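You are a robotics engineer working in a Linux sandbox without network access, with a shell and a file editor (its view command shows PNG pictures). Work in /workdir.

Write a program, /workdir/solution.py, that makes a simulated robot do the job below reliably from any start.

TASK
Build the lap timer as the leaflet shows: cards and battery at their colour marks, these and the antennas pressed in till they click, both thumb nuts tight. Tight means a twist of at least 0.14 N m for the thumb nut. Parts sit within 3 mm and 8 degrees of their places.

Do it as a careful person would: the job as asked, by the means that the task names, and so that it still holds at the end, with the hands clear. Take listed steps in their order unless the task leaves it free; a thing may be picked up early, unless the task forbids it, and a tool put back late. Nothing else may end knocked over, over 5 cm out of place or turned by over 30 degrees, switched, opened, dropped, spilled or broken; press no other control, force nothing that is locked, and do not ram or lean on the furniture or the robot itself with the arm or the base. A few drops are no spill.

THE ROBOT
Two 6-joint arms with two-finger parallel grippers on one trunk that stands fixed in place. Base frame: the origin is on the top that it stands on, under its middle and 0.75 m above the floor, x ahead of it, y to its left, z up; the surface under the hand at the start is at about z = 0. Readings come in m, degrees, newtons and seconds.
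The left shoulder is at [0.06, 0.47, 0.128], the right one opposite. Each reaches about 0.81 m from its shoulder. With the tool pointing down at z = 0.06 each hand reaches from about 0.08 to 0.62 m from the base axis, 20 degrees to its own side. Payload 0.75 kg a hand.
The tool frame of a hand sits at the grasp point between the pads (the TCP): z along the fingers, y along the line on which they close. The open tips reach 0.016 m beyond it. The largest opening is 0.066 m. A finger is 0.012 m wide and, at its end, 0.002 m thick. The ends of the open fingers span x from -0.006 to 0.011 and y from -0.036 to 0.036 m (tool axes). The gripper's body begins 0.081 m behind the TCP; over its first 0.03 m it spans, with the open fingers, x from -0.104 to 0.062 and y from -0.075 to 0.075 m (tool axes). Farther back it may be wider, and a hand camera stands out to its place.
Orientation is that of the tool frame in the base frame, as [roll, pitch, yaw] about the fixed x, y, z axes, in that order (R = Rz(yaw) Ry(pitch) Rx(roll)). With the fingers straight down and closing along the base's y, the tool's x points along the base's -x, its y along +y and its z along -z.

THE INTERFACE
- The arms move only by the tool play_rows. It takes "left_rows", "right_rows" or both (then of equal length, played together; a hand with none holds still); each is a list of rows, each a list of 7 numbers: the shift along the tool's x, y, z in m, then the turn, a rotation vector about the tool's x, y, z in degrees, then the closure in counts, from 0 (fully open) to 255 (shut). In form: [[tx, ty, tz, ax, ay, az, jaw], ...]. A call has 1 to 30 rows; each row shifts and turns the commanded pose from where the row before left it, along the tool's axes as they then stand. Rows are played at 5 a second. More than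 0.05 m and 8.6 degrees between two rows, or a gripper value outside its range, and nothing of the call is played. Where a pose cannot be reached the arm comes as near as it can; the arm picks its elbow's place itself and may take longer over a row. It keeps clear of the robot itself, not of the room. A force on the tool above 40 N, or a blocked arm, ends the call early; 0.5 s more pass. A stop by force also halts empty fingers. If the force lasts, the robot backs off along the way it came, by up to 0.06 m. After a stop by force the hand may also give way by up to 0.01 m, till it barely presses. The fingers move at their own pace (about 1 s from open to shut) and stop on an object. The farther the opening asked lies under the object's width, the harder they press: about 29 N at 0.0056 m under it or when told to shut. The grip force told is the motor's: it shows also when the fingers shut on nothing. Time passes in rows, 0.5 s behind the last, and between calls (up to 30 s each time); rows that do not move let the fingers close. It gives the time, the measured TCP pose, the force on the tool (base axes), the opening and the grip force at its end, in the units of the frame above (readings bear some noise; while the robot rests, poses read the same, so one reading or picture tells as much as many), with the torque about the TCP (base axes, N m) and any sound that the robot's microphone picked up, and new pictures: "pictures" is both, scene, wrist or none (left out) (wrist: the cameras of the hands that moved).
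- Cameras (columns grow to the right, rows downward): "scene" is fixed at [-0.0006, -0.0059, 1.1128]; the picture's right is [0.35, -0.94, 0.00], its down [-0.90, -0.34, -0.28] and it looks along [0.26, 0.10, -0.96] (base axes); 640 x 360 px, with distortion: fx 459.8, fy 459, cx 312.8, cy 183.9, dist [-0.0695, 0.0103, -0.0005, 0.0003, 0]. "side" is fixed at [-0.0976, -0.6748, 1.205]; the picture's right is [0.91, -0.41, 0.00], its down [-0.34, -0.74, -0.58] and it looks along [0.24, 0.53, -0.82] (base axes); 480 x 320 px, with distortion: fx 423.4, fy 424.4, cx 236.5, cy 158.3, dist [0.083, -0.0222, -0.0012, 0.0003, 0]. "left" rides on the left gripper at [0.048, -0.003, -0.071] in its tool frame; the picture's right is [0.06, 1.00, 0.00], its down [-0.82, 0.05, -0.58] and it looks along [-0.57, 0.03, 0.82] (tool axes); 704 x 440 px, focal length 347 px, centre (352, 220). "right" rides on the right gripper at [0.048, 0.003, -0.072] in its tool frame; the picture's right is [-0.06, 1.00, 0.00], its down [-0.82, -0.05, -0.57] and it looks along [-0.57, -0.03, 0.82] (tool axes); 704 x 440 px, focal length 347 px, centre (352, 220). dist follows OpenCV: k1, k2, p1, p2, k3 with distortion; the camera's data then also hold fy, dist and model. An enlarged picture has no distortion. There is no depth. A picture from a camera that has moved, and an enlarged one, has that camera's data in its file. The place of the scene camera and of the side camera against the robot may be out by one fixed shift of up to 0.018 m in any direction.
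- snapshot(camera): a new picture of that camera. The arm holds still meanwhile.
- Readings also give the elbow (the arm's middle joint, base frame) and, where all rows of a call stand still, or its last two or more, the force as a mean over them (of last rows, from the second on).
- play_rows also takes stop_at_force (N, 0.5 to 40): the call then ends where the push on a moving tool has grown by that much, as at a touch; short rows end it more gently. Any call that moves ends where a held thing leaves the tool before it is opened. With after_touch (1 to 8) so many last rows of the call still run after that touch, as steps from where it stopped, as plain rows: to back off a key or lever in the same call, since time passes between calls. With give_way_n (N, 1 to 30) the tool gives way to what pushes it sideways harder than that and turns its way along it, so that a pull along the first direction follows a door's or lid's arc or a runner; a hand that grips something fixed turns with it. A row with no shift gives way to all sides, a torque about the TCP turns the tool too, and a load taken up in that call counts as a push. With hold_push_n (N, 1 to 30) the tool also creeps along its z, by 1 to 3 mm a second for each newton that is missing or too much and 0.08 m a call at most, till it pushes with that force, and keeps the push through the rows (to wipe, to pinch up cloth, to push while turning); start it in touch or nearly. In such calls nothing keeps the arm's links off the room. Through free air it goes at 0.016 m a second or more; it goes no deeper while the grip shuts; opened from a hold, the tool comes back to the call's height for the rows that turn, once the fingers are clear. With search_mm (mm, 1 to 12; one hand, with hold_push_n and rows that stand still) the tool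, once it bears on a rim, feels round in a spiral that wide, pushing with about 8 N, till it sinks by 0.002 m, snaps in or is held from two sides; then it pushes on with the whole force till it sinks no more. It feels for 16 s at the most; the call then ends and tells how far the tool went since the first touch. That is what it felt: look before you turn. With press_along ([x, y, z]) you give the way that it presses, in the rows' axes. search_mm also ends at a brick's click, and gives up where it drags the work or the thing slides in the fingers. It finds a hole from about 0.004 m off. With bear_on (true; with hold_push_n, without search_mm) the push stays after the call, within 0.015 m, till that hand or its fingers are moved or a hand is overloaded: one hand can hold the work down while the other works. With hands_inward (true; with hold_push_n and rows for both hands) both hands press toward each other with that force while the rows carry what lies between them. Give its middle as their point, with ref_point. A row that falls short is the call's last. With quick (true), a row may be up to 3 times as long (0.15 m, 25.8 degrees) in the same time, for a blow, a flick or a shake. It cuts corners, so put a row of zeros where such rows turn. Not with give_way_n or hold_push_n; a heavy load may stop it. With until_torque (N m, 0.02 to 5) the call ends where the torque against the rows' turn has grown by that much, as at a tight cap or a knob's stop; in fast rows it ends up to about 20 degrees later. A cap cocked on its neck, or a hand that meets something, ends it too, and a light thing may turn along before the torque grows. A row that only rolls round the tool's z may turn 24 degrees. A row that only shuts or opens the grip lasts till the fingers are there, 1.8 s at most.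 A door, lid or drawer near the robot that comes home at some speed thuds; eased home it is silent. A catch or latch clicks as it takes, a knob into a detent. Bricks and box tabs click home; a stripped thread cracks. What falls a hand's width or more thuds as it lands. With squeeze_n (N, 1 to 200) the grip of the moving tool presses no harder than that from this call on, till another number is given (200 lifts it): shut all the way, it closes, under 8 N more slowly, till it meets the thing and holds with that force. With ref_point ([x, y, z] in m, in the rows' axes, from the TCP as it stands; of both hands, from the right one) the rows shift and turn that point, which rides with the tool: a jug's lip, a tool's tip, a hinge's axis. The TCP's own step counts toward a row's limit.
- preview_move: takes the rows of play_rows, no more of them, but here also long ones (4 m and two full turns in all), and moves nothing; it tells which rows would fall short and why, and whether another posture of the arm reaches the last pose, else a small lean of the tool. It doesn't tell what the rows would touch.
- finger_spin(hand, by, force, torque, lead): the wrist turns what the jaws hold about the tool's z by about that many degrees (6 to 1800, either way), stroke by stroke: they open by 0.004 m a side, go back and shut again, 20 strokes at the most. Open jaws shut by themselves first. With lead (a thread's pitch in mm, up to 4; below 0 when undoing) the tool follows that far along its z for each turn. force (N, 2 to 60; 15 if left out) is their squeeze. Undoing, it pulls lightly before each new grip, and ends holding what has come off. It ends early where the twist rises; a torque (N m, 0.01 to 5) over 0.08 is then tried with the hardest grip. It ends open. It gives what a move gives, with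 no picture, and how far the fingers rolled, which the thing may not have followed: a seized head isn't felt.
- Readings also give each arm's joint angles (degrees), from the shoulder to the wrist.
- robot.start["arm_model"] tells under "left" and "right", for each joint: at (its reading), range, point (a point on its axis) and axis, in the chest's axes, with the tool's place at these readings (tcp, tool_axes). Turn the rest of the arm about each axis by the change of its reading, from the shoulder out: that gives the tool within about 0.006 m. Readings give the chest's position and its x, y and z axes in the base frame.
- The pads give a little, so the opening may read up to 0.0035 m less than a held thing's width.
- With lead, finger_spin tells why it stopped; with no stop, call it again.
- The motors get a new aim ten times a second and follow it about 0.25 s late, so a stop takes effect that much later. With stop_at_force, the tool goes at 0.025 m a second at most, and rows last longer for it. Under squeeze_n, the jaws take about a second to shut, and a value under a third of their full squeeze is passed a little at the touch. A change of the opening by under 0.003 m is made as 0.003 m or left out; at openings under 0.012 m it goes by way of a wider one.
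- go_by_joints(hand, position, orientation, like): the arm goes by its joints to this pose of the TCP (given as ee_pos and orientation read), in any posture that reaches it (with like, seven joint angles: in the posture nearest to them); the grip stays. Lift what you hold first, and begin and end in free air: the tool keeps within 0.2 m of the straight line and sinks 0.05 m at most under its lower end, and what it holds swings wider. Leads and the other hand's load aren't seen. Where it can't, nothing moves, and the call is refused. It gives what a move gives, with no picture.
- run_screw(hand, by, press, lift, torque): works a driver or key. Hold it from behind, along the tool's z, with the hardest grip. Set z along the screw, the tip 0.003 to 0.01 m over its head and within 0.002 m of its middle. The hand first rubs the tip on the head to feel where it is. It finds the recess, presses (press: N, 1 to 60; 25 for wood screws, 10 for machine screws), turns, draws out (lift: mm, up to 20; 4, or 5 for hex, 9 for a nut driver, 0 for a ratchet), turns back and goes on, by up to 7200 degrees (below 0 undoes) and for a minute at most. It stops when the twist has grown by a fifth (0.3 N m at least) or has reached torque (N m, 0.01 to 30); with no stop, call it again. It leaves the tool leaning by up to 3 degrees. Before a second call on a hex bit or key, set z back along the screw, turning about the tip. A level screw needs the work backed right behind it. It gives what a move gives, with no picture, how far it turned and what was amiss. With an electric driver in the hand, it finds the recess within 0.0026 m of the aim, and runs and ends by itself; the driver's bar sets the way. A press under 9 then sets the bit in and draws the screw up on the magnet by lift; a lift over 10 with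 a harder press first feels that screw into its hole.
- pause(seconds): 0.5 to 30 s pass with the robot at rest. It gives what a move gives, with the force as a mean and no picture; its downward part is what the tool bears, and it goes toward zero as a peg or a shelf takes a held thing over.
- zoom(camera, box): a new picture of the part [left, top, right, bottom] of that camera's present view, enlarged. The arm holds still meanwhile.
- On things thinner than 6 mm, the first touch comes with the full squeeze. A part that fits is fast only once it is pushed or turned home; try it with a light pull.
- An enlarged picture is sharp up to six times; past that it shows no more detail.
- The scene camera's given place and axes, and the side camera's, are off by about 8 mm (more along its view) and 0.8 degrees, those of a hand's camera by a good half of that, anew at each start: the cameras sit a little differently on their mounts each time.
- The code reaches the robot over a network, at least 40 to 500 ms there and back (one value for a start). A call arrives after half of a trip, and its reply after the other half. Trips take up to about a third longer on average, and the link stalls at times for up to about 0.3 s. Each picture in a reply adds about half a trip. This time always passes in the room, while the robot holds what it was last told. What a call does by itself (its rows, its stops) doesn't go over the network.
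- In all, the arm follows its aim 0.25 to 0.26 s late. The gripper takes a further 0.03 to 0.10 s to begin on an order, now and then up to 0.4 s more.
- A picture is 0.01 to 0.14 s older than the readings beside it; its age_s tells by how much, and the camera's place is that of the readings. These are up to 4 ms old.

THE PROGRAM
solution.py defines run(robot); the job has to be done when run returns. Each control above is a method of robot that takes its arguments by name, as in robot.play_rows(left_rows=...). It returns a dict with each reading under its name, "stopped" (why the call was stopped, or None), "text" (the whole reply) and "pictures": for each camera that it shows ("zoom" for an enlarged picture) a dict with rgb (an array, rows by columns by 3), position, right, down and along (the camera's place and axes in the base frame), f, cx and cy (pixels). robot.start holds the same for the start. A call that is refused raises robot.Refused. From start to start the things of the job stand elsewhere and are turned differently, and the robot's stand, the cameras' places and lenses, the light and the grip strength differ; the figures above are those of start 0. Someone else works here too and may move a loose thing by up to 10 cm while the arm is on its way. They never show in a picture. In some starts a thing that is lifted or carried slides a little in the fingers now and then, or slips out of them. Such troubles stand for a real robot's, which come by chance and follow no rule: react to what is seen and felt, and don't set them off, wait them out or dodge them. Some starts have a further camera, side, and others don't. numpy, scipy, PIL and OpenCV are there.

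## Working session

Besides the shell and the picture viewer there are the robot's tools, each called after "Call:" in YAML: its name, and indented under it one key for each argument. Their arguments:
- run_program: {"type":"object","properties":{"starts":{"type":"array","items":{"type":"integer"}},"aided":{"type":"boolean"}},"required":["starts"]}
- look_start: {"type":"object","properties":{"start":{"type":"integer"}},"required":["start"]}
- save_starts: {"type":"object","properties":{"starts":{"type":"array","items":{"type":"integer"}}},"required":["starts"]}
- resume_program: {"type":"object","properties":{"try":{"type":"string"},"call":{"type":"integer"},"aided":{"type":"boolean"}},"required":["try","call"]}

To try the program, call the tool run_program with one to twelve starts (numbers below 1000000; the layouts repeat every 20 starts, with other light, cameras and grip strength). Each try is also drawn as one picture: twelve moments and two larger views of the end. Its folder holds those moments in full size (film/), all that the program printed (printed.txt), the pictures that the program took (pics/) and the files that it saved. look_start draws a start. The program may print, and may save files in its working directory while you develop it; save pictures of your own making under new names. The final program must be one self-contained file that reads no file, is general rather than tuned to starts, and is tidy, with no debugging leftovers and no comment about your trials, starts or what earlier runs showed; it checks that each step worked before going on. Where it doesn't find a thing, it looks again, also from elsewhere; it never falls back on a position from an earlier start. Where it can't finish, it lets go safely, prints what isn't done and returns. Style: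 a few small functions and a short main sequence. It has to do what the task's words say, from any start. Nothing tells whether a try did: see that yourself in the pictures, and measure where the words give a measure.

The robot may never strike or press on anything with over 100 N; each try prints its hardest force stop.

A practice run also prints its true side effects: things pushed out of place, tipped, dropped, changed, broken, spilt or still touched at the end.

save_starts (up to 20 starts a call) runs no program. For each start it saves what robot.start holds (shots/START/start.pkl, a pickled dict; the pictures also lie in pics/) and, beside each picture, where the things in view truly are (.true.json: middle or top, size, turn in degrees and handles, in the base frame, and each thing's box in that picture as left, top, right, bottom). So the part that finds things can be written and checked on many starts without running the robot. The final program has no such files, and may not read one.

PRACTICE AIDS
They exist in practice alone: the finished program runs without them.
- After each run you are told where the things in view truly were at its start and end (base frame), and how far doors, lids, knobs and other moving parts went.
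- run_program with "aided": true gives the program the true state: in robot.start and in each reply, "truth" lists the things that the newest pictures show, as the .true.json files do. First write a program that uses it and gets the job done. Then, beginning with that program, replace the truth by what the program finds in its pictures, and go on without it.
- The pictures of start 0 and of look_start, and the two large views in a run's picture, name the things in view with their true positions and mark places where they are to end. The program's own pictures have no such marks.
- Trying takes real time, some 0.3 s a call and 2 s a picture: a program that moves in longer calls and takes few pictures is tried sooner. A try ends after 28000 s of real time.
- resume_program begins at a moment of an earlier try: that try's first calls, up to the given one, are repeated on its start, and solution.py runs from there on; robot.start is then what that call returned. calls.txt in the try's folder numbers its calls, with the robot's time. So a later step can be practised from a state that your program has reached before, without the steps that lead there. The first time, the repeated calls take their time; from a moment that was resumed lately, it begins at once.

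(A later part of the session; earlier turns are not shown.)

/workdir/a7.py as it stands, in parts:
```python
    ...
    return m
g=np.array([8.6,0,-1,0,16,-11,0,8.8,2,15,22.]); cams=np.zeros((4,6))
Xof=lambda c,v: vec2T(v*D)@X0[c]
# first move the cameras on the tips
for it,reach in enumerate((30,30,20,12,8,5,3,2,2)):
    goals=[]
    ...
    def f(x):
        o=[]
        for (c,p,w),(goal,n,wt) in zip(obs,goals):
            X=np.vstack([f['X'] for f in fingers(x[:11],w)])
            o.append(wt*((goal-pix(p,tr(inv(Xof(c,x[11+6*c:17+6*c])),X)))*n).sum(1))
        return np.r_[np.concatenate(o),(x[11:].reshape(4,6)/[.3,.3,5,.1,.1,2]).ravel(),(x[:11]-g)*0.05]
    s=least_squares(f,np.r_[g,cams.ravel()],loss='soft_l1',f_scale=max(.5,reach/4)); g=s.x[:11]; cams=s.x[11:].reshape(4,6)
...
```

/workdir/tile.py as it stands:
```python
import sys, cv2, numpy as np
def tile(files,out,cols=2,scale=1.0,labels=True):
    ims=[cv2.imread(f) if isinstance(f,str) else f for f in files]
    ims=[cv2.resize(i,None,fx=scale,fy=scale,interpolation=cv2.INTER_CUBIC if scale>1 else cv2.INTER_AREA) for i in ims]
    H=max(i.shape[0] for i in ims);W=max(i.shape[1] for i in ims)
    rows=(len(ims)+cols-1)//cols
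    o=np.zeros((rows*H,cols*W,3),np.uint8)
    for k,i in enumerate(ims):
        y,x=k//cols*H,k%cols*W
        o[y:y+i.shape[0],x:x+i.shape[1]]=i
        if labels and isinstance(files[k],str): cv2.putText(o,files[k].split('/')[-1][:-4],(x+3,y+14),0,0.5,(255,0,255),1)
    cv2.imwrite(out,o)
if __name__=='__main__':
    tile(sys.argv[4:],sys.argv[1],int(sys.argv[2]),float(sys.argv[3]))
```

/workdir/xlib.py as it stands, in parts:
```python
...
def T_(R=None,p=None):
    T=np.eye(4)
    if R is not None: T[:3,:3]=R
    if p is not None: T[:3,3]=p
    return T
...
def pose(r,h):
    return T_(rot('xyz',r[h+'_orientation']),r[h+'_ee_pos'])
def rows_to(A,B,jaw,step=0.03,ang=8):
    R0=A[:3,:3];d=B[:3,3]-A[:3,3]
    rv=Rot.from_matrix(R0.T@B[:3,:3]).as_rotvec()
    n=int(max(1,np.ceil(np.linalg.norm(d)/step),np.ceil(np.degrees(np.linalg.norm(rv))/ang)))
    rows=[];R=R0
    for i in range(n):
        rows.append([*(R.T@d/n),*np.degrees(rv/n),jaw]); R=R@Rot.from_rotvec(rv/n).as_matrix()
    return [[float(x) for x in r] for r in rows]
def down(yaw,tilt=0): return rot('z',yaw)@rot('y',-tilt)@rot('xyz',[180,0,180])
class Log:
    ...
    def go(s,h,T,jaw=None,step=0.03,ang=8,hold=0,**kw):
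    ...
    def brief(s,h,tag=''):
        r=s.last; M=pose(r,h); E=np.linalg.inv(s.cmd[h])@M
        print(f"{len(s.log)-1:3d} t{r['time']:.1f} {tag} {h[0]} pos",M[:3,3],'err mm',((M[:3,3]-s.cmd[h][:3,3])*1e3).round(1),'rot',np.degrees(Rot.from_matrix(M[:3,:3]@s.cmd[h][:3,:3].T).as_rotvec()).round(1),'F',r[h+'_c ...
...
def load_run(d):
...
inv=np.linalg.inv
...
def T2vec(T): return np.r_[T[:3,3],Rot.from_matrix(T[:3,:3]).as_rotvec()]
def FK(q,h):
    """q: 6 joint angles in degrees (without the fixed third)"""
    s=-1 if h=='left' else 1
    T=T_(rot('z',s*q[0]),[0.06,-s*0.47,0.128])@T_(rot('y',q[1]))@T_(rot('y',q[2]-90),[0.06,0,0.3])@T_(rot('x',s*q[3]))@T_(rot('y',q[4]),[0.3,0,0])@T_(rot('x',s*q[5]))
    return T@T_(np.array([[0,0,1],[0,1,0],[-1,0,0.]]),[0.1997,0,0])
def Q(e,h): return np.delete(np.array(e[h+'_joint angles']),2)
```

View /workdir/v/a.png

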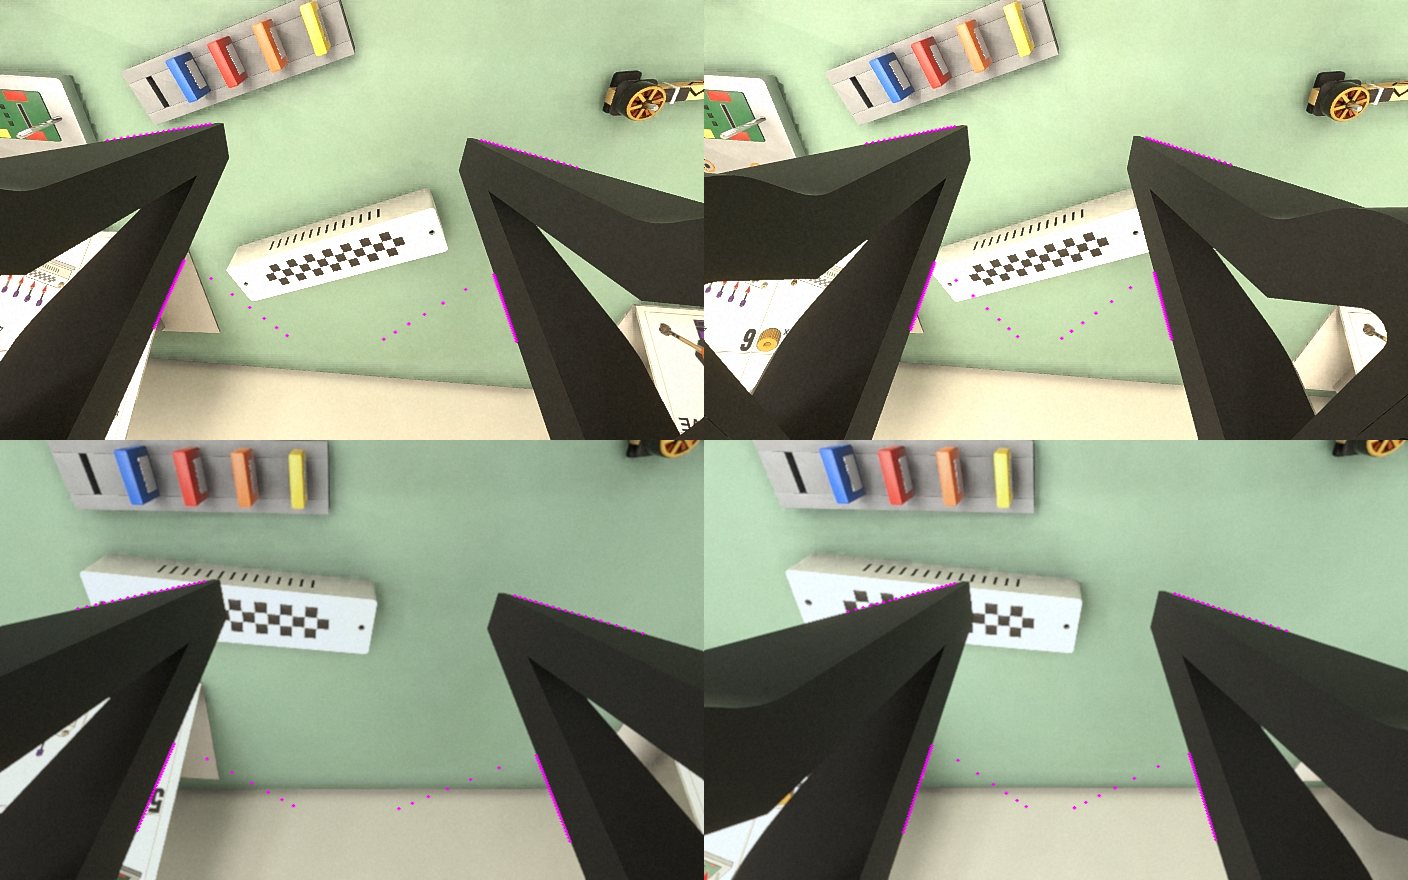

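```bash
cd /workdir; python3 - <<'E'
s=open('a7.py').read()
s=s.replace("(x[:11]-g)*0.05]","(x[:11]-g)*0.05,(x[[0,4,1,3]]-[x[7]-.2,16,0,0])*[30,30,1,1]]").replace("g=np.array([8.6,0,-1,0,16,-11,0,8.8,2,15,22.])","g=np.array([8.4,0,-1.85,0,16,-18.4,4.6,8.5,2.3,13.9,14.3])").replace("(30,30,20,12,8,5,3,2,2)","(12,8,5,3,2,2)")
open('a7.py','w').write(s)
E
python3 a7.py | tail -9
cat > a8.py <<'E'
from xlib import *
from scipy.optimize import least_squares
A=pickle.load(open('res005.pkl','rb'))
for name,(B,res) in A.items():
  for h in('left','right'):
    R=[r for r in res if r['h']==h]
    for r in R:
        r['q']=least_squares(lambda q:T2vec(inv(FK(q,h))@r['tool'])*[5,5,5,1,1,1],r['q']).x
        r['qc']=least_squares(lambda q:T2vec(inv(FK(q,h))@r['cmd'])*[5,5,5,1,1,1],r['q']).x
    lag=np.array([r['qc']-r['q'] for r in R])[1:]; d=np.diff([r['q'] for r in R],axis=0)
    print(name,h)
    for j in range(6):
        up=lag[d[:,j]>3,j];dn=lag[d[:,j]<-3,j]
        print('  j',j,'up',np.sort(up).round(2),'dn',np.sort(dn).round(2))
E
python3 a8.py | head -14
```

```text
2 [  8.34  -0.04  -1.61  -0.1   16.   -18.4    4.61   8.54   2.21  13.88  14.23] 0.11
[[-0.07  0.07 -0.4  -0.14 -0.01 -0.22]
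 [-0.07 -0.03  0.29  0.11  0.   -1.71]
 [ 0.16 -0.12  0.68 -0.17 -0.01 -0.8 ]
 [ 0.02 -0.16 -1.01  0.17  0.01  1.44]]
[ 0.0427 -0.0015 -0.0747]
[ 0.0442  0.003  -0.0657]
[ 0.0411 -0.0042 -0.0613]
[ 0.0478  0.0041 -0.0685]
005_start0 left
  j 0 up [-0.24 -0.15  0.16  0.17  0.21  0.24  0.25  0.36] dn [-0.68 -0.47 -0.27 -0.25 -0.24 -0.23 -0.22 -0.21 -0.15 -0.14  0.24]
  j 1 up [-0.49 -0.46 -0.08 -0.02  0.    0.03  0.04  0.14  0.31  0.46  0.57  0.6   0.73] dn [-1.21 -0.91 -0.65 -0.63 -0.63 -0.58 -0.55 -0.55 -0.41 -0.07 -0.03]
  j 2 up [-0.02  0.18  0.31  0.37  0.41  0.53  0.55  0.61  0.61  0.72  0.77] dn [-0.91 -0.89 -0.8  -0.69 -0.6  -0.31 -0.2  -0.04  0.12  0.13  0.4   0.57  0.94  1.15]
  j 3 up [-0.36 -0.23 -0.13 -0.12 -0.06  0.08  0.1   0.28  0.48  0.61] dn [-0.37 -0.34 -0.3  -0.21 -0.09 -0.02  0.03  0.15  0.29  0.3   0.48]
  j 4 up [-1.   -0.8  -0.57 -0.54 -0.38 -0.35 -0.16 -0.11 -0.07 -0.03  0.01  0.22  0.26] dn [-0.72 -0.49 -0.48 -0.44 -0.41 -0.31 -0.29 -0.23 -0.12 -0.08  0.14]
  j 5 up [-0.17  0.04  0.28  0.31  0.47  0.51  0.62  0.62  0.8   0.93  1.38] dn [-1.11 -0.75 -0.71 -0.71 -0.42 -0.38 -0.29 -0.27 -0.09 -0.04 -0.    0.03  0.16]
005_start0 right
  j 0 up [0.03 0.07 0.1  0.19 0.19 0.2  0.27 0.35 0.39 0.42 0.53] dn [-0.55 -0.46 -0.28 -0.23 -0.08 -0.08 -0.03  0.14  0.19]
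  j 1 up [-0.2  -0.03  0.04  0.23  0.28  0.31  0.45  0.72] dn [-1.56 -1.24 -1.16 -1.16 -1.06 -0.98 -0.9  -0.8  -0.79 -0.44]
  j 2 up [-0.61  0.02  0.17  0.25  0.26  0.27  0.35  0.44  0.46  0.55  0.56  0.61  0.69] dn [-0.78 -0.66 -0.48 -0.29 -0.27 -0.16 -0.15 -0.12 -0.    0.2   0.3 ]
  j 3 up [-0.78 -0.23  0.1   0.24  0.24  0.24  0.33  0.39] dn [-0.07 -0.04 -0.02  0.01  0.05  0.05  0.14  0.15  0.17  0.2   0.28  0.28  0.3   0.3   0.39  0.55  0.66]
  j 4 up [-0.4  -0.33 -0.27 -0.25 -0.25 -0.1  -0.03  0.02  0.15  0.24] dn [-0.68 -0.62 -0.53 -0.49 -0.33 -0.32 -0.16 -0.14 -0.12  0.    0.03  0.12]
  j 5 up [-0.24 -0.06  0.13  0.32  0.35  0.37  0.38  0.38  0.44  0.46  0.47  0.52  0.66  1.48] dn [-0.77 -0.67 -0.57 -0.53 -0.45 -0.41 -0.39 -0.23 -0.1  -0.1   0.33]
```

```bash
cd /workdir
cat >> xlib.py <<'E'
def IKn(T,h,q):
    q=np.array(q,float)
    for _ in range(6):
        F=FK(q,h); e=T2vec(inv(F)@T)
        J=np.array([T2vec(inv(F)@FK(q+d*.01,h))/.01 for d in np.eye(6)]).T
        q+=np.linalg.solve(J,e)
    return q
E
cat > solution.py <<'E'
import sys; sys.path.insert(0,'/workdir')
from xlib import *
def run(robot):
    L=Log(robot); h='left'
    L.go('right',T_(down(0),[0.25,-0.42,0.25]))
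    T=T_(down(-30),[0.28,0.05,0.13])
    L.go(h,T)
    q0=IKn(T,h,Q(L.last,h))
    for a in list(np.arange(0,2.01,.2))+list(np.arange(1.8,-2.01,-.2))+list(np.arange(-1.8,.01,.2)):
        L.go(h,FK(q0+a,h))
    for i in range(6): L.pause(seconds=3)
    # dither with a decaying amplitude
    for trial in range(4):
        L.go(h,FK(q0+(-1)**trial*np.array([3,3,-3,3,3,3]),h))
        rows=[];A=L.cmd[h]
        for k,a in enumerate([0,0,1.5,1.5,-1.2,-1.2,.9,.9,-.7,-.7,.5,.5,-.3,-.3,.15,.15,0]):
            B=FK(q0+a*np.array([1,1,-1,1,1,1]),h); rows+=rows_to(A,B,0,.05,8.5); A=B
        L.cmd[h]=A; L.play_rows(left_rows=rows); L.pause(seconds=2)
E
cat > a8.py <<'E'
from xlib import *
import sys
log=load_run(sys.argv[1]); h='left'
for e in log[2:]:
    q=IKn(pose(e,h),h,Q(e,h)); qc=IKn(e['cmd'][h],h,q)
    if e['n']==2:q0=qc
    print(e['n'],e['time'],round((qc-q0)[0],1),(q-q0).round(2),(qc-q).round(2),np.round(e[h+'_contact_force']))
E
```

```text
(no output)
```

Call:
run_program:
  starts: [0]
  aided: true

```text
start 0: the program ran to its end; ended at 90 s after 61 calls; force stops 0; side effects: none; picture: runs/007_start0/film.png
truly, at the start (base frame, m): timer base middle [0.346, 0.02, 0.031], turned -90.0 degrees; timer cover middle [0.461, 0.395, 0.02], turned 115.0 degrees; receiver card middle [0.265, 0.308, 0.025], turned -159.0 degrees; receiver card middle [0.238, 0.379, 0.025], turned -159.0 degrees; receiver card middle [0.279, 0.273, 0.026], turned -159.0 degrees; receiver card middle [0.251, 0.344, 0.025], turned -159.0 degrees; timer battery middle [0.203, 0.129, 0.011], turned -56.0 degrees; thumb nut middle [0.401, -0.19, 0.007], turned 154.0 degrees; thumb nut middle [0.124, -0.289, 0.007], turned 78.0 degrees; antenna middle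 [0.342, -0.206, 0.043], turned 177.0 degrees; antenna middle [0.34, -0.253, 0.043], turned 177.0 degrees; antenna middle [0.337, -0.301, 0.043], turned 177.0 degrees; antenna middle [0.334, -0.349, 0.043], turned 177.0 degrees; antenna holder middle [0.338, -0.277, 0.007], turned -93.0 degrees; card holder middle [0.269, 0.306, 0.007], turned -69.0 degrees; leaflet middle [0.577, 0.006, 0.133], turned -86.0 degrees
truly, at the end (base frame, m): timer base middle [0.346, 0.02, 0.031], turned -90.0 degrees; timer cover middle [0.461, 0.395, 0.02], turned 115.0 degrees; receiver card middle [0.265, 0.308, 0.025], turned -159.0 degrees; receiver card middle [0.238, 0.379, 0.025], turned -159.0 degrees; receiver card middle [0.279, 0.273, 0.026], turned -159.0 degrees; receiver card middle [0.251, 0.344, 0.025], turned -159.0 degrees; timer battery middle [0.203, 0.129, 0.011], turned -56.0 degrees; thumb nut middle [0.401, -0.19, 0.007], turned 154.0 degrees; thumb nut middle [0.124, -0.289, 0.007], turned 78.0 degrees; antenna middle [0.342, -0.206, 0.043], turned 177.0 degrees; antenna middle [0.34, -0.253, 0.043], turned 177.0 degrees; antenna middle [0.337, -0.301, 0.043], turned 177.0 degrees; antenna middle [0.334, -0.349, 0.043], turned 177.0 degrees; card holder middle [0.269, 0.306, 0.007], turned -69.0 degrees; antenna holder middle [0.338, -0.277, 0.007], turned -93.0 degrees; leaflet middle [0.577, 0.006, 0.133], turned -86.0 degrees
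```

```bash
cd /workdir; python3 a8.py 007
```

```text
2 4.5 0.0 [-0.19 -0.7   0.49 -0.3  -0.06  0.46] [ 0.19  0.7  -0.49  0.3   0.06 -0.46] [-0.  1.  1.]
3 5.3 -0.0 [-0.18 -0.62  0.45 -0.27 -0.25  0.37] [ 0.18  0.62 -0.45  0.27  0.25 -0.37] [-0.  0.  3.]
4 6.1 0.2 [-0.09 -0.41  0.52 -0.25 -0.31  0.25] [ 0.29  0.61 -0.32  0.45  0.51 -0.05] [-0.  1.  2.]
5 6.9 0.4 [-0.05  0.1   0.45  0.1   0.34  0.33] [ 0.45  0.3  -0.05  0.3   0.06  0.07] [-2.  4. -1.]
6 7.8 0.6 [0.31 0.15 0.62 0.12 0.34 0.28] [ 0.29  0.45 -0.02  0.48  0.26  0.32] [ 1. -2.  2.]
7 8.6 0.8 [0.36 0.59 0.64 0.5  0.82 0.27] [ 0.44  0.21  0.16  0.3  -0.02  0.53] [-1.  5. -0.]
8 9.4 1.0 [0.72 0.67 0.6  0.51 0.79 0.62] [0.28 0.33 0.4  0.49 0.21 0.38] [ 2. -1.  1.]
9 10.2 1.2 [0.84 0.77 0.9  0.82 1.03 0.78] [0.36 0.43 0.3  0.38 0.17 0.42] [ 2. -2.  2.]
10 11.0 1.4 [0.93 1.01 1.06 1.21 1.21 0.8 ] [0.47 0.39 0.34 0.19 0.19 0.6 ] [1. 0. 2.]
11 11.9 1.6 [1.32 1.22 1.25 1.18 1.43 1.18] [0.28 0.38 0.35 0.42 0.17 0.42] [ 2. -1.  2.]
12 12.8 1.8 [1.59 1.48 1.42 1.52 1.64 1.48] [0.21 0.32 0.38 0.28 0.16 0.32] [1. 0. 3.]
13 13.6 2.0 [1.84 1.67 1.74 1.55 1.85 1.8 ] [0.16 0.33 0.26 0.45 0.15 0.2 ] [-0.  1.  1.]
14 14.4 1.8 [1.86 1.74 1.75 1.57 1.98 1.71] [-0.06  0.06  0.05  0.23 -0.18  0.09] [-2.  4.  0.]
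15 15.2 1.6 [1.88 1.78 1.71 1.27 1.71 1.78] [-0.28 -0.18 -0.11  0.33 -0.11 -0.18] [-1.  0. -1.]
16 16.0 1.4 [1.9  1.8  1.41 0.95 1.71 1.75] [-0.5  -0.4  -0.01  0.45 -0.31 -0.35] [-4.  6. -3.]
17 16.8 1.2 [1.45 1.73 1.51 1.04 1.36 1.2 ] [-0.25 -0.53 -0.31  0.16 -0.16 -0.  ] [-2.  3. -2.]
18 17.6 1.0 [1.4  1.72 1.46 0.84 0.95 1.1 ] [-0.4  -0.72 -0.46  0.16  0.05 -0.1 ] [-2.  1. -2.]
19 18.4 0.8 [1.03 1.73 1.35 0.74 0.75 0.95] [-0.23 -0.93 -0.55  0.06  0.05 -0.15] [ 0.  0. -3.]
20 19.2 0.6 [0.88 1.79 0.92 0.51 0.8  0.85] [-0.28 -1.19 -0.32  0.09 -0.2  -0.25] [-1.  1. -4.]
21 20.0 0.4 [0.75 1.36 0.91 0.48 0.28 0.74] [-0.35 -0.96 -0.51 -0.08  0.12 -0.34] [ 0. -4. -2.]
22 20.8 0.2 [0.6  1.14 0.85 0.02 0.26 0.47] [-0.4  -0.94 -0.65  0.18 -0.06 -0.27] [-0. -1. -2.]
23 21.6 -0.0 [ 0.38  0.78  0.68 -0.11  0.04  0.29] [-0.38 -0.78 -0.68  0.11 -0.04 -0.29] [ 1. -3. -2.]
24 22.6 -0.2 [ 0.08  0.75  0.1  -0.22  0.12  0.01] [-0.28 -0.95 -0.3   0.02 -0.32 -0.21] [ 0. -2. -2.]
25 23.4 -0.4 [ 0.04  0.58  0.08 -0.72 -0.1  -0.14] [-0.44 -0.98 -0.48  0.32 -0.3  -0.26] [-0. -0. -4.]
26 24.2 -0.6 [-0.32  0.34 -0.21 -0.75 -0.37 -0.5 ] [-0.28 -0.94 -0.39  0.15 -0.23 -0.1 ] [-1. -0. -3.]
27 25.0 -0.8 [-0.61  0.15 -0.37 -0.76 -0.62 -0.79] [-0.19 -0.95 -0.43 -0.04 -0.18 -0.01] [ 0. -1. -3.]
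28 25.8 -1.0 [-0.63  0.09 -0.81 -1.24 -0.53 -0.83] [-0.37 -1.09 -0.19  0.24 -0.47 -0.17] [-1.  0. -4.]
29 26.6 -1.2 [-0.96 -0.23 -0.74 -1.2  -1.   -1.17] [-0.24 -0.97 -0.46  0.   -0.2  -0.03] [ 1. -1. -2.]
30 27.4 -1.4 [-0.99 -0.59 -0.91 -1.55 -1.44 -1.26] [-0.41 -0.81 -0.49  0.15  0.04 -0.14] [ 1. -4. -2.]
31 28.2 -1.6 [-1.25 -0.73 -0.82 -1.6  -1.69 -1.5 ] [-0.35 -0.87 -0.78  0.    0.09 -0.1 ] [-1. -2. -2.]
32 29.0 -1.8 [-1.29 -1.04 -1.04 -1.93 -1.92 -1.5 ] [-0.51 -0.76 -0.76  0.13  0.12 -0.3 ] [ 0. -4. -3.]
33 29.9 -2.0 [-1.69 -0.97 -1.82 -1.92 -1.65 -1.93] [-0.31 -1.03 -0.18 -0.08 -0.35 -0.07] [-1.  0. -4.]
34 30.7 -1.8 [-1.72 -1.04 -1.72 -1.92 -2.27 -1.96] [-0.08 -0.76 -0.08  0.12  0.47  0.16] [  6. -10.   2.]
35 31.5 -1.6 [-1.71 -1.15 -1.58 -1.84 -1.54 -1.66] [ 0.11 -0.45 -0.02  0.24 -0.06  0.06] [ 2. -1. -1.]
36 32.3 -1.4 [-1.66 -1.15 -1.6  -1.71 -1.48 -1.54] [ 0.26 -0.25  0.2   0.31  0.08  0.14] [ 2. -3.  1.]
37 33.1 -1.2 [-1.35 -1.13 -1.07 -1.76 -1.66 -1.2 ] [ 0.15 -0.07 -0.13  0.56  0.46  0.  ] [ 3. -5.  3.]
38 33.9 -1.0 [-1.32 -1.16 -1.   -1.24 -1.42 -1.16] [0.32 0.16 0.   0.24 0.42 0.16] [ 3. -2.  4.]
39 34.7 -0.8 [-1.   -1.16 -0.51 -1.22 -1.46 -0.83] [ 0.2   0.36 -0.29  0.42  0.66  0.03] [ 2. -1.  2.]
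40 35.5 -0.6 [-0.95 -0.84 -0.61 -0.84 -0.85 -0.74] [0.35 0.24 0.01 0.24 0.25 0.14] [-2.  4.  0.]
41 36.3 -0.4 [-0.67 -0.75 -0.47 -0.86 -0.72 -0.44] [0.27 0.35 0.07 0.46 0.32 0.04] [2. 1. 1.]
42 37.1 -0.2 [-0.5  -0.32 -0.45 -0.59 -0.16 -0.21] [ 0.3   0.12  0.25  0.39 -0.04  0.01] [-1.  4.  1.]
43 38.0 0.0 [-0.39 -0.25 -0.32 -0.15 -0.05 -0.16] [0.39 0.25 0.32 0.15 0.05 0.16] [0. 2. 1.]
44 41.5 -0.0 [-0.34 -0.25 -0.16 -0.1  -0.12 -0.13] [0.34 0.25 0.16 0.1  0.12 0.13] [-1.  2.  0.]
45 45.1 0.0 [-0.28 -0.11 -0.31 -0.13  0.02 -0.06] [ 0.28  0.11  0.31  0.13 -0.02  0.06] [-1.  1.  1.]
46 48.8 -0.0 [-0.27 -0.08 -0.27 -0.08  0.05 -0.06] [ 0.27  0.08  0.27  0.08 -0.05  0.06] [-1.  2.  0.]
47 52.4 -0.0 [-0.27 -0.11 -0.13 -0.08 -0.07 -0.06] [0.27 0.11 0.13 0.08 0.07 0.06] [0. 2. 0.]
48 56.0 -0.0 [-0.23 -0.01 -0.24 -0.11  0.08 -0.02] [ 0.23  0.01  0.24  0.11 -0.08  0.02] [0. 2. 0.]
49 59.5 -0.0 [-0.19 -0.04 -0.17 -0.11  0.04  0.03] [ 0.19  0.04  0.17  0.11 -0.04 -0.03] [-1.  2.  1.]
50 60.6 3.0 [ 2.82  2.65 -2.57  2.3   2.96  2.82] [ 0.18  0.35 -0.43  0.7   0.04  0.18] [-5.  9. -2.]
51 64.6 -0.0 [ 0.23  0.48  0.23 -0.33  0.09  0.18] [-0.23 -0.48 -0.23  0.33 -0.09 -0.18] [ 1. -4. -1.]
52 67.2 -0.0 [ 0.18  0.42  0.26 -0.24  0.06  0.12] [-0.18 -0.42 -0.26  0.24 -0.06 -0.12] [ 2. -3. -0.]
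53 68.2 -3.0 [-2.68 -2.    2.57 -3.04 -2.79 -2.37] [-0.32 -1.    0.43  0.04 -0.21 -0.63] [ 5. -9.  1.]
54 72.2 -0.0 [ 0.2  -0.15  0.71 -0.23 -0.17  0.14] [-0.2   0.15 -0.71  0.23  0.17 -0.14] [-4.  7. -3.]
55 74.8 0.0 [ 0.22 -0.16  0.62 -0.29 -0.16  0.16] [-0.22  0.16 -0.62  0.29  0.16 -0.16] [-3.  6. -2.]
56 75.8 3.0 [ 2.97  2.43 -2.07  2.51  2.79  2.94] [ 0.03  0.57 -0.93  0.49  0.21  0.06] [-5.  9. -2.]
57 79.8 -0.0 [ 0.35  0.61 -0.14 -0.26 -0.3   0.19] [-0.35 -0.61  0.14  0.26  0.3  -0.19] [ 3. -6.  2.]
58 82.4 -0.0 [ 0.34  0.54 -0.02 -0.26 -0.36  0.18] [-0.34 -0.54  0.02  0.26  0.36 -0.18] [ 3. -6.  1.]
59 83.4 -3.0 [-2.72 -1.74  2.03 -2.89 -2.47 -2.66] [-0.28 -1.26  0.97 -0.11 -0.53 -0.34] [ 5. -9.  1.]
60 87.4 -0.0 [-0.16  0.28 -0.08 -0.23 -0.18 -0.22] [ 0.16 -0.28  0.08  0.23  0.18  0.22] [ 3. -3.  1.]
61 90.0 0.0 [-0.16  0.31 -0.11 -0.17 -0.09 -0.24] [ 0.16 -0.31  0.11  0.17  0.09  0.24] [ 1. -3.  0.]
```

```bash
cd /workdir; cat > solution.py <<'E'
import sys; sys.path.insert(0,'/workdir')
from xlib import *
def run(robot):
    L=Log(robot); h='left'
    L.go('right',T_(down(0),[0.25,-0.42,0.25]))
    T=T_(down(-30),[0.28,0.05,0.13])
    L.go(h,T); L.pause(seconds=2)
    q0=IKn(T,h,Q(L.last,h)); q=q0.copy()
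    out=open('o.txt','w')
    for j in (0,1,2,3,4):
        P=[];p0=pose(L.last,h)[:3,3]; d=(FK(q+np.eye(6)[j]*.01,h)-FK(q,h))[:3,3]/.01
        for k in range(26):
            q[j]+=0.06*(-1 if j==1 else 1)*(2 if j==1 and k<8 else 1)
            L.go(h,FK(q,h)); P.append((pose(L.last,h)[:3,3]-p0)@d/(d@d))
        print(j,np.round(P,2).tolist(),file=out)
    # slow ramps inside one call
    for n in (30,10,3):
      for ax in range(3):
        P=[]
        for k in range(6):
            T=L.cmd[h].copy(); T[ax,3]+=0.002*(1 if n!=10 else -1); p0=pose(L.last,h)[:3,3]
            L.go(h,T,step=0.002/n+1e-9); P.append(((pose(L.last,h)[:3,3]-p0)*1e3).round(1).tolist())
        print(n,ax,P,file=out)
    T=T_(down(-30),[0.28,0.05,0.13])
    r=L.go_by_joints(hand=h,position=T[:3,3].tolist(),orientation=Rot.from_matrix(T[:3,:3]).as_euler('xyz',degrees=True).tolist()); L.cmd[h]=T; L.brief(h)
    L.go(h,T,hold=2); L.brief(h)
E
```

```text
(no output)
```

Call:
run_program:
  starts: [0]
  aided: true

```text
start 0: the program ran to its end; ended at 304 s after 189 calls; force stops 0; side effects: none; picture: runs/008_start0/film.png
truly, at the start (base frame, m): timer base middle [0.346, 0.02, 0.031], turned -90.0 degrees; timer cover middle [0.461, 0.395, 0.02], turned 115.0 degrees; receiver card middle [0.265, 0.308, 0.025], turned -159.0 degrees; receiver card middle [0.238, 0.379, 0.025], turned -159.0 degrees; receiver card middle [0.279, 0.273, 0.026], turned -159.0 degrees; receiver card middle [0.251, 0.344, 0.025], turned -159.0 degrees; timer battery middle [0.203, 0.129, 0.011], turned -56.0 degrees; thumb nut middle [0.401, -0.19, 0.007], turned 154.0 degrees; thumb nut middle [0.124, -0.289, 0.007], turned 78.0 degrees; antenna middle [0.342, -0.206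, 0.043], turned 177.0 degrees; antenna middle [0.34, -0.253, 0.043], turned 177.0 degrees; antenna middle [0.337, -0.301, 0.043], turned 177.0 degrees; antenna middle [0.334, -0.349, 0.043], turned 177.0 degrees; antenna holder middle [0.338, -0.277, 0.007], turned -93.0 degrees; card holder middle [0.269, 0.306, 0.007], turned -69.0 degrees; leaflet middle [0.577, 0.006, 0.133], turned -86.0 degrees
truly, at the end (base frame, m): timer base middle [0.346, 0.02, 0.031], turned -90.0 degrees; timer cover middle [0.461, 0.395, 0.02], turned 115.0 degrees; receiver card middle [0.265, 0.308, 0.025], turned -159.0 degrees; receiver card middle [0.238, 0.379, 0.025], turned -159.0 degrees; receiver card middle [0.279, 0.273, 0.026], turned -159.0 degrees; receiver card middle [0.251, 0.344, 0.025], turned -159.0 degrees; timer battery middle [0.203, 0.129, 0.011], turned -56.0 degrees; thumb nut middle [0.401, -0.19, 0.007], turned 154.0 degrees; thumb nut middle [0.124, -0.289, 0.007], turned 78.0 degrees; antenna middle [0.342, -0.206, 0.043], turned 177.0 degrees; antenna middle [0.34, -0.253, 0.043], turned 177.0 degrees; antenna middle [0.337, -0.301, 0.043], turned 177.0 degrees; antenna middle [0.334, -0.349, 0.043], turned 177.0 degrees; card holder middle [0.269, 0.306, 0.007], turned -69.0 degrees; antenna holder middle [0.338, -0.277, 0.007], turned -93.0 degrees; leaflet middle [0.577, 0.006, 0.133], turned -86.0 degrees
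188 t302.3  l pos [0.282  0.0524 0.126 ] err mm [ 2.   2.4 -4. ] rot [0.6 0.5 0.1] F [1.8, -0.4, 1.9] T [0.01, 0.07, -0.08] w 0.0661 0.1  []
189 t303.5  l pos [0.2817 0.0524 0.1254] err mm [ 1.7  2.4 -4.6] rot [0.6 0.5 0.2] F [0.8, -1.0, 2.3] T [0.05, 0.09, -0.1] w 0.0661 0.0  []
```

```bash
cd /workdir; cat runs/008*/o.txt; tail -3 runs/008*/calls.txt
```

```text
0 [0.01, 0.01, 0.02, 0.03, 0.04, 0.15, 0.17, 0.32, 0.33, 0.45, 0.47, 0.48, 0.58, 0.59, 0.6, 0.75, 0.77, 0.79, 1.01, 1.01, 1.01, 1.09, 1.1, 1.23, 1.26, 1.32]
1 [-0.0, 0.02, 0.02, 0.01, -0.0, -0.04, -0.07, -0.08, -0.11, -0.13, -0.12, -0.14, -0.16, -0.22, -0.27, -0.29, -0.34, -0.39, -0.69, -0.71, -0.74, -0.75, -0.8, -0.85, -1.27, -1.27]
2 [-0.01, 0.0, -0.03, 0.1, 0.17, 0.16, 0.15, 0.15, 0.14, 0.11, 0.11, 0.13, 0.14, 0.26, 0.47, 0.45, 0.45, 0.43, 0.38, 0.38, 0.39, 0.69, 0.76, 1.18, 1.24, 1.23]
3 [0.01, 0.04, 0.03, 0.03, 0.07, 0.07, 0.07, 0.1, 0.1, 0.6, 0.61, 0.61, 0.63, 0.64, 0.67, 0.81, 0.82, 0.83, 1.31, 1.27, 1.27, 1.27, 1.3, 1.32, 1.32, 1.35]
4 [0.08, 0.08, 0.11, 0.13, 0.13, 0.77, 0.74, 0.74, 0.72, 0.69, 0.69, 0.72, 0.56, 0.86, 1.02, 1.01, 1.02, 1.02, 1.02, 1.04, 1.51, 1.52, 1.52, 1.52, 1.5, 1.5]
30 0 [[0.1, -0.1, 1.1], [1.3, -1.6, 0.0], [2.4, -2.2, 0.3], [2.7, -2.2, -0.1], [2.4, -1.3, 0.0], [3.1, -1.5, 0.2]]
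30 1 [[1.8, 0.9, -1.2], [2.0, 1.4, -1.1], [1.8, 2.7, -2.1], [1.3, 2.7, -1.8], [1.9, 2.7, -0.7], [1.7, 2.3, 0.2]]
30 2 [[-0.2, 1.5, 1.5], [-0.6, 2.0, 1.5], [0.8, -0.6, 3.7], [0.6, -0.4, 3.8], [0.3, -0.2, 2.9], [0.0, 0.3, 4.2]]
10 0 [[0.3, -0.5, 0.4], [-0.3, 0.3, 0.0], [-2.1, 0.0, 0.1], [-2.4, -0.1, -0.1], [-2.3, 1.3, 0.4], [-1.5, -0.5, 0.2]]
10 1 [[-1.5, -0.1, 0.5], [-0.5, -0.9, 1.4], [-0.4, -2.5, 3.4], [-0.4, -1.8, 0.6], [0.4, -2.5, 0.3], [-0.1, -1.7, -1.0]]
10 2 [[-0.2, -0.9, -0.8], [0.2, -1.0, -0.3], [0.1, -0.9, -1.7], [0.2, -0.5, -1.5], [-0.1, -0.2, -1.4], [-0.4, -0.1, -1.4]]
3 0 [[0.1, -0.1, -1.2], [0.0, 0.0, -0.4], [0.5, 0.2, -2.4], [0.8, -0.3, 0.0], [2.7, -0.8, 0.4], [1.7, 0.4, -0.8]]
3 1 [[0.5, 0.0, 0.1], [1.0, 0.1, 0.0], [0.3, 1.9, -2.5], [0.4, 3.4, -4.0], [1.0, 1.3, -0.8], [0.3, 2.4, 1.0]]
3 2 [[0.1, 0.4, 1.1], [-0.3, 0.7, 1.2], [-0.4, 1.2, 0.8], [-0.5, 0.5, 0.6], [0.0, 0.4, 1.9], [0.1, 0.0, 2.0]]
187 301.4 s play_rows
188 302.3 s go_by_joints
189 303.5 s play_rows
```

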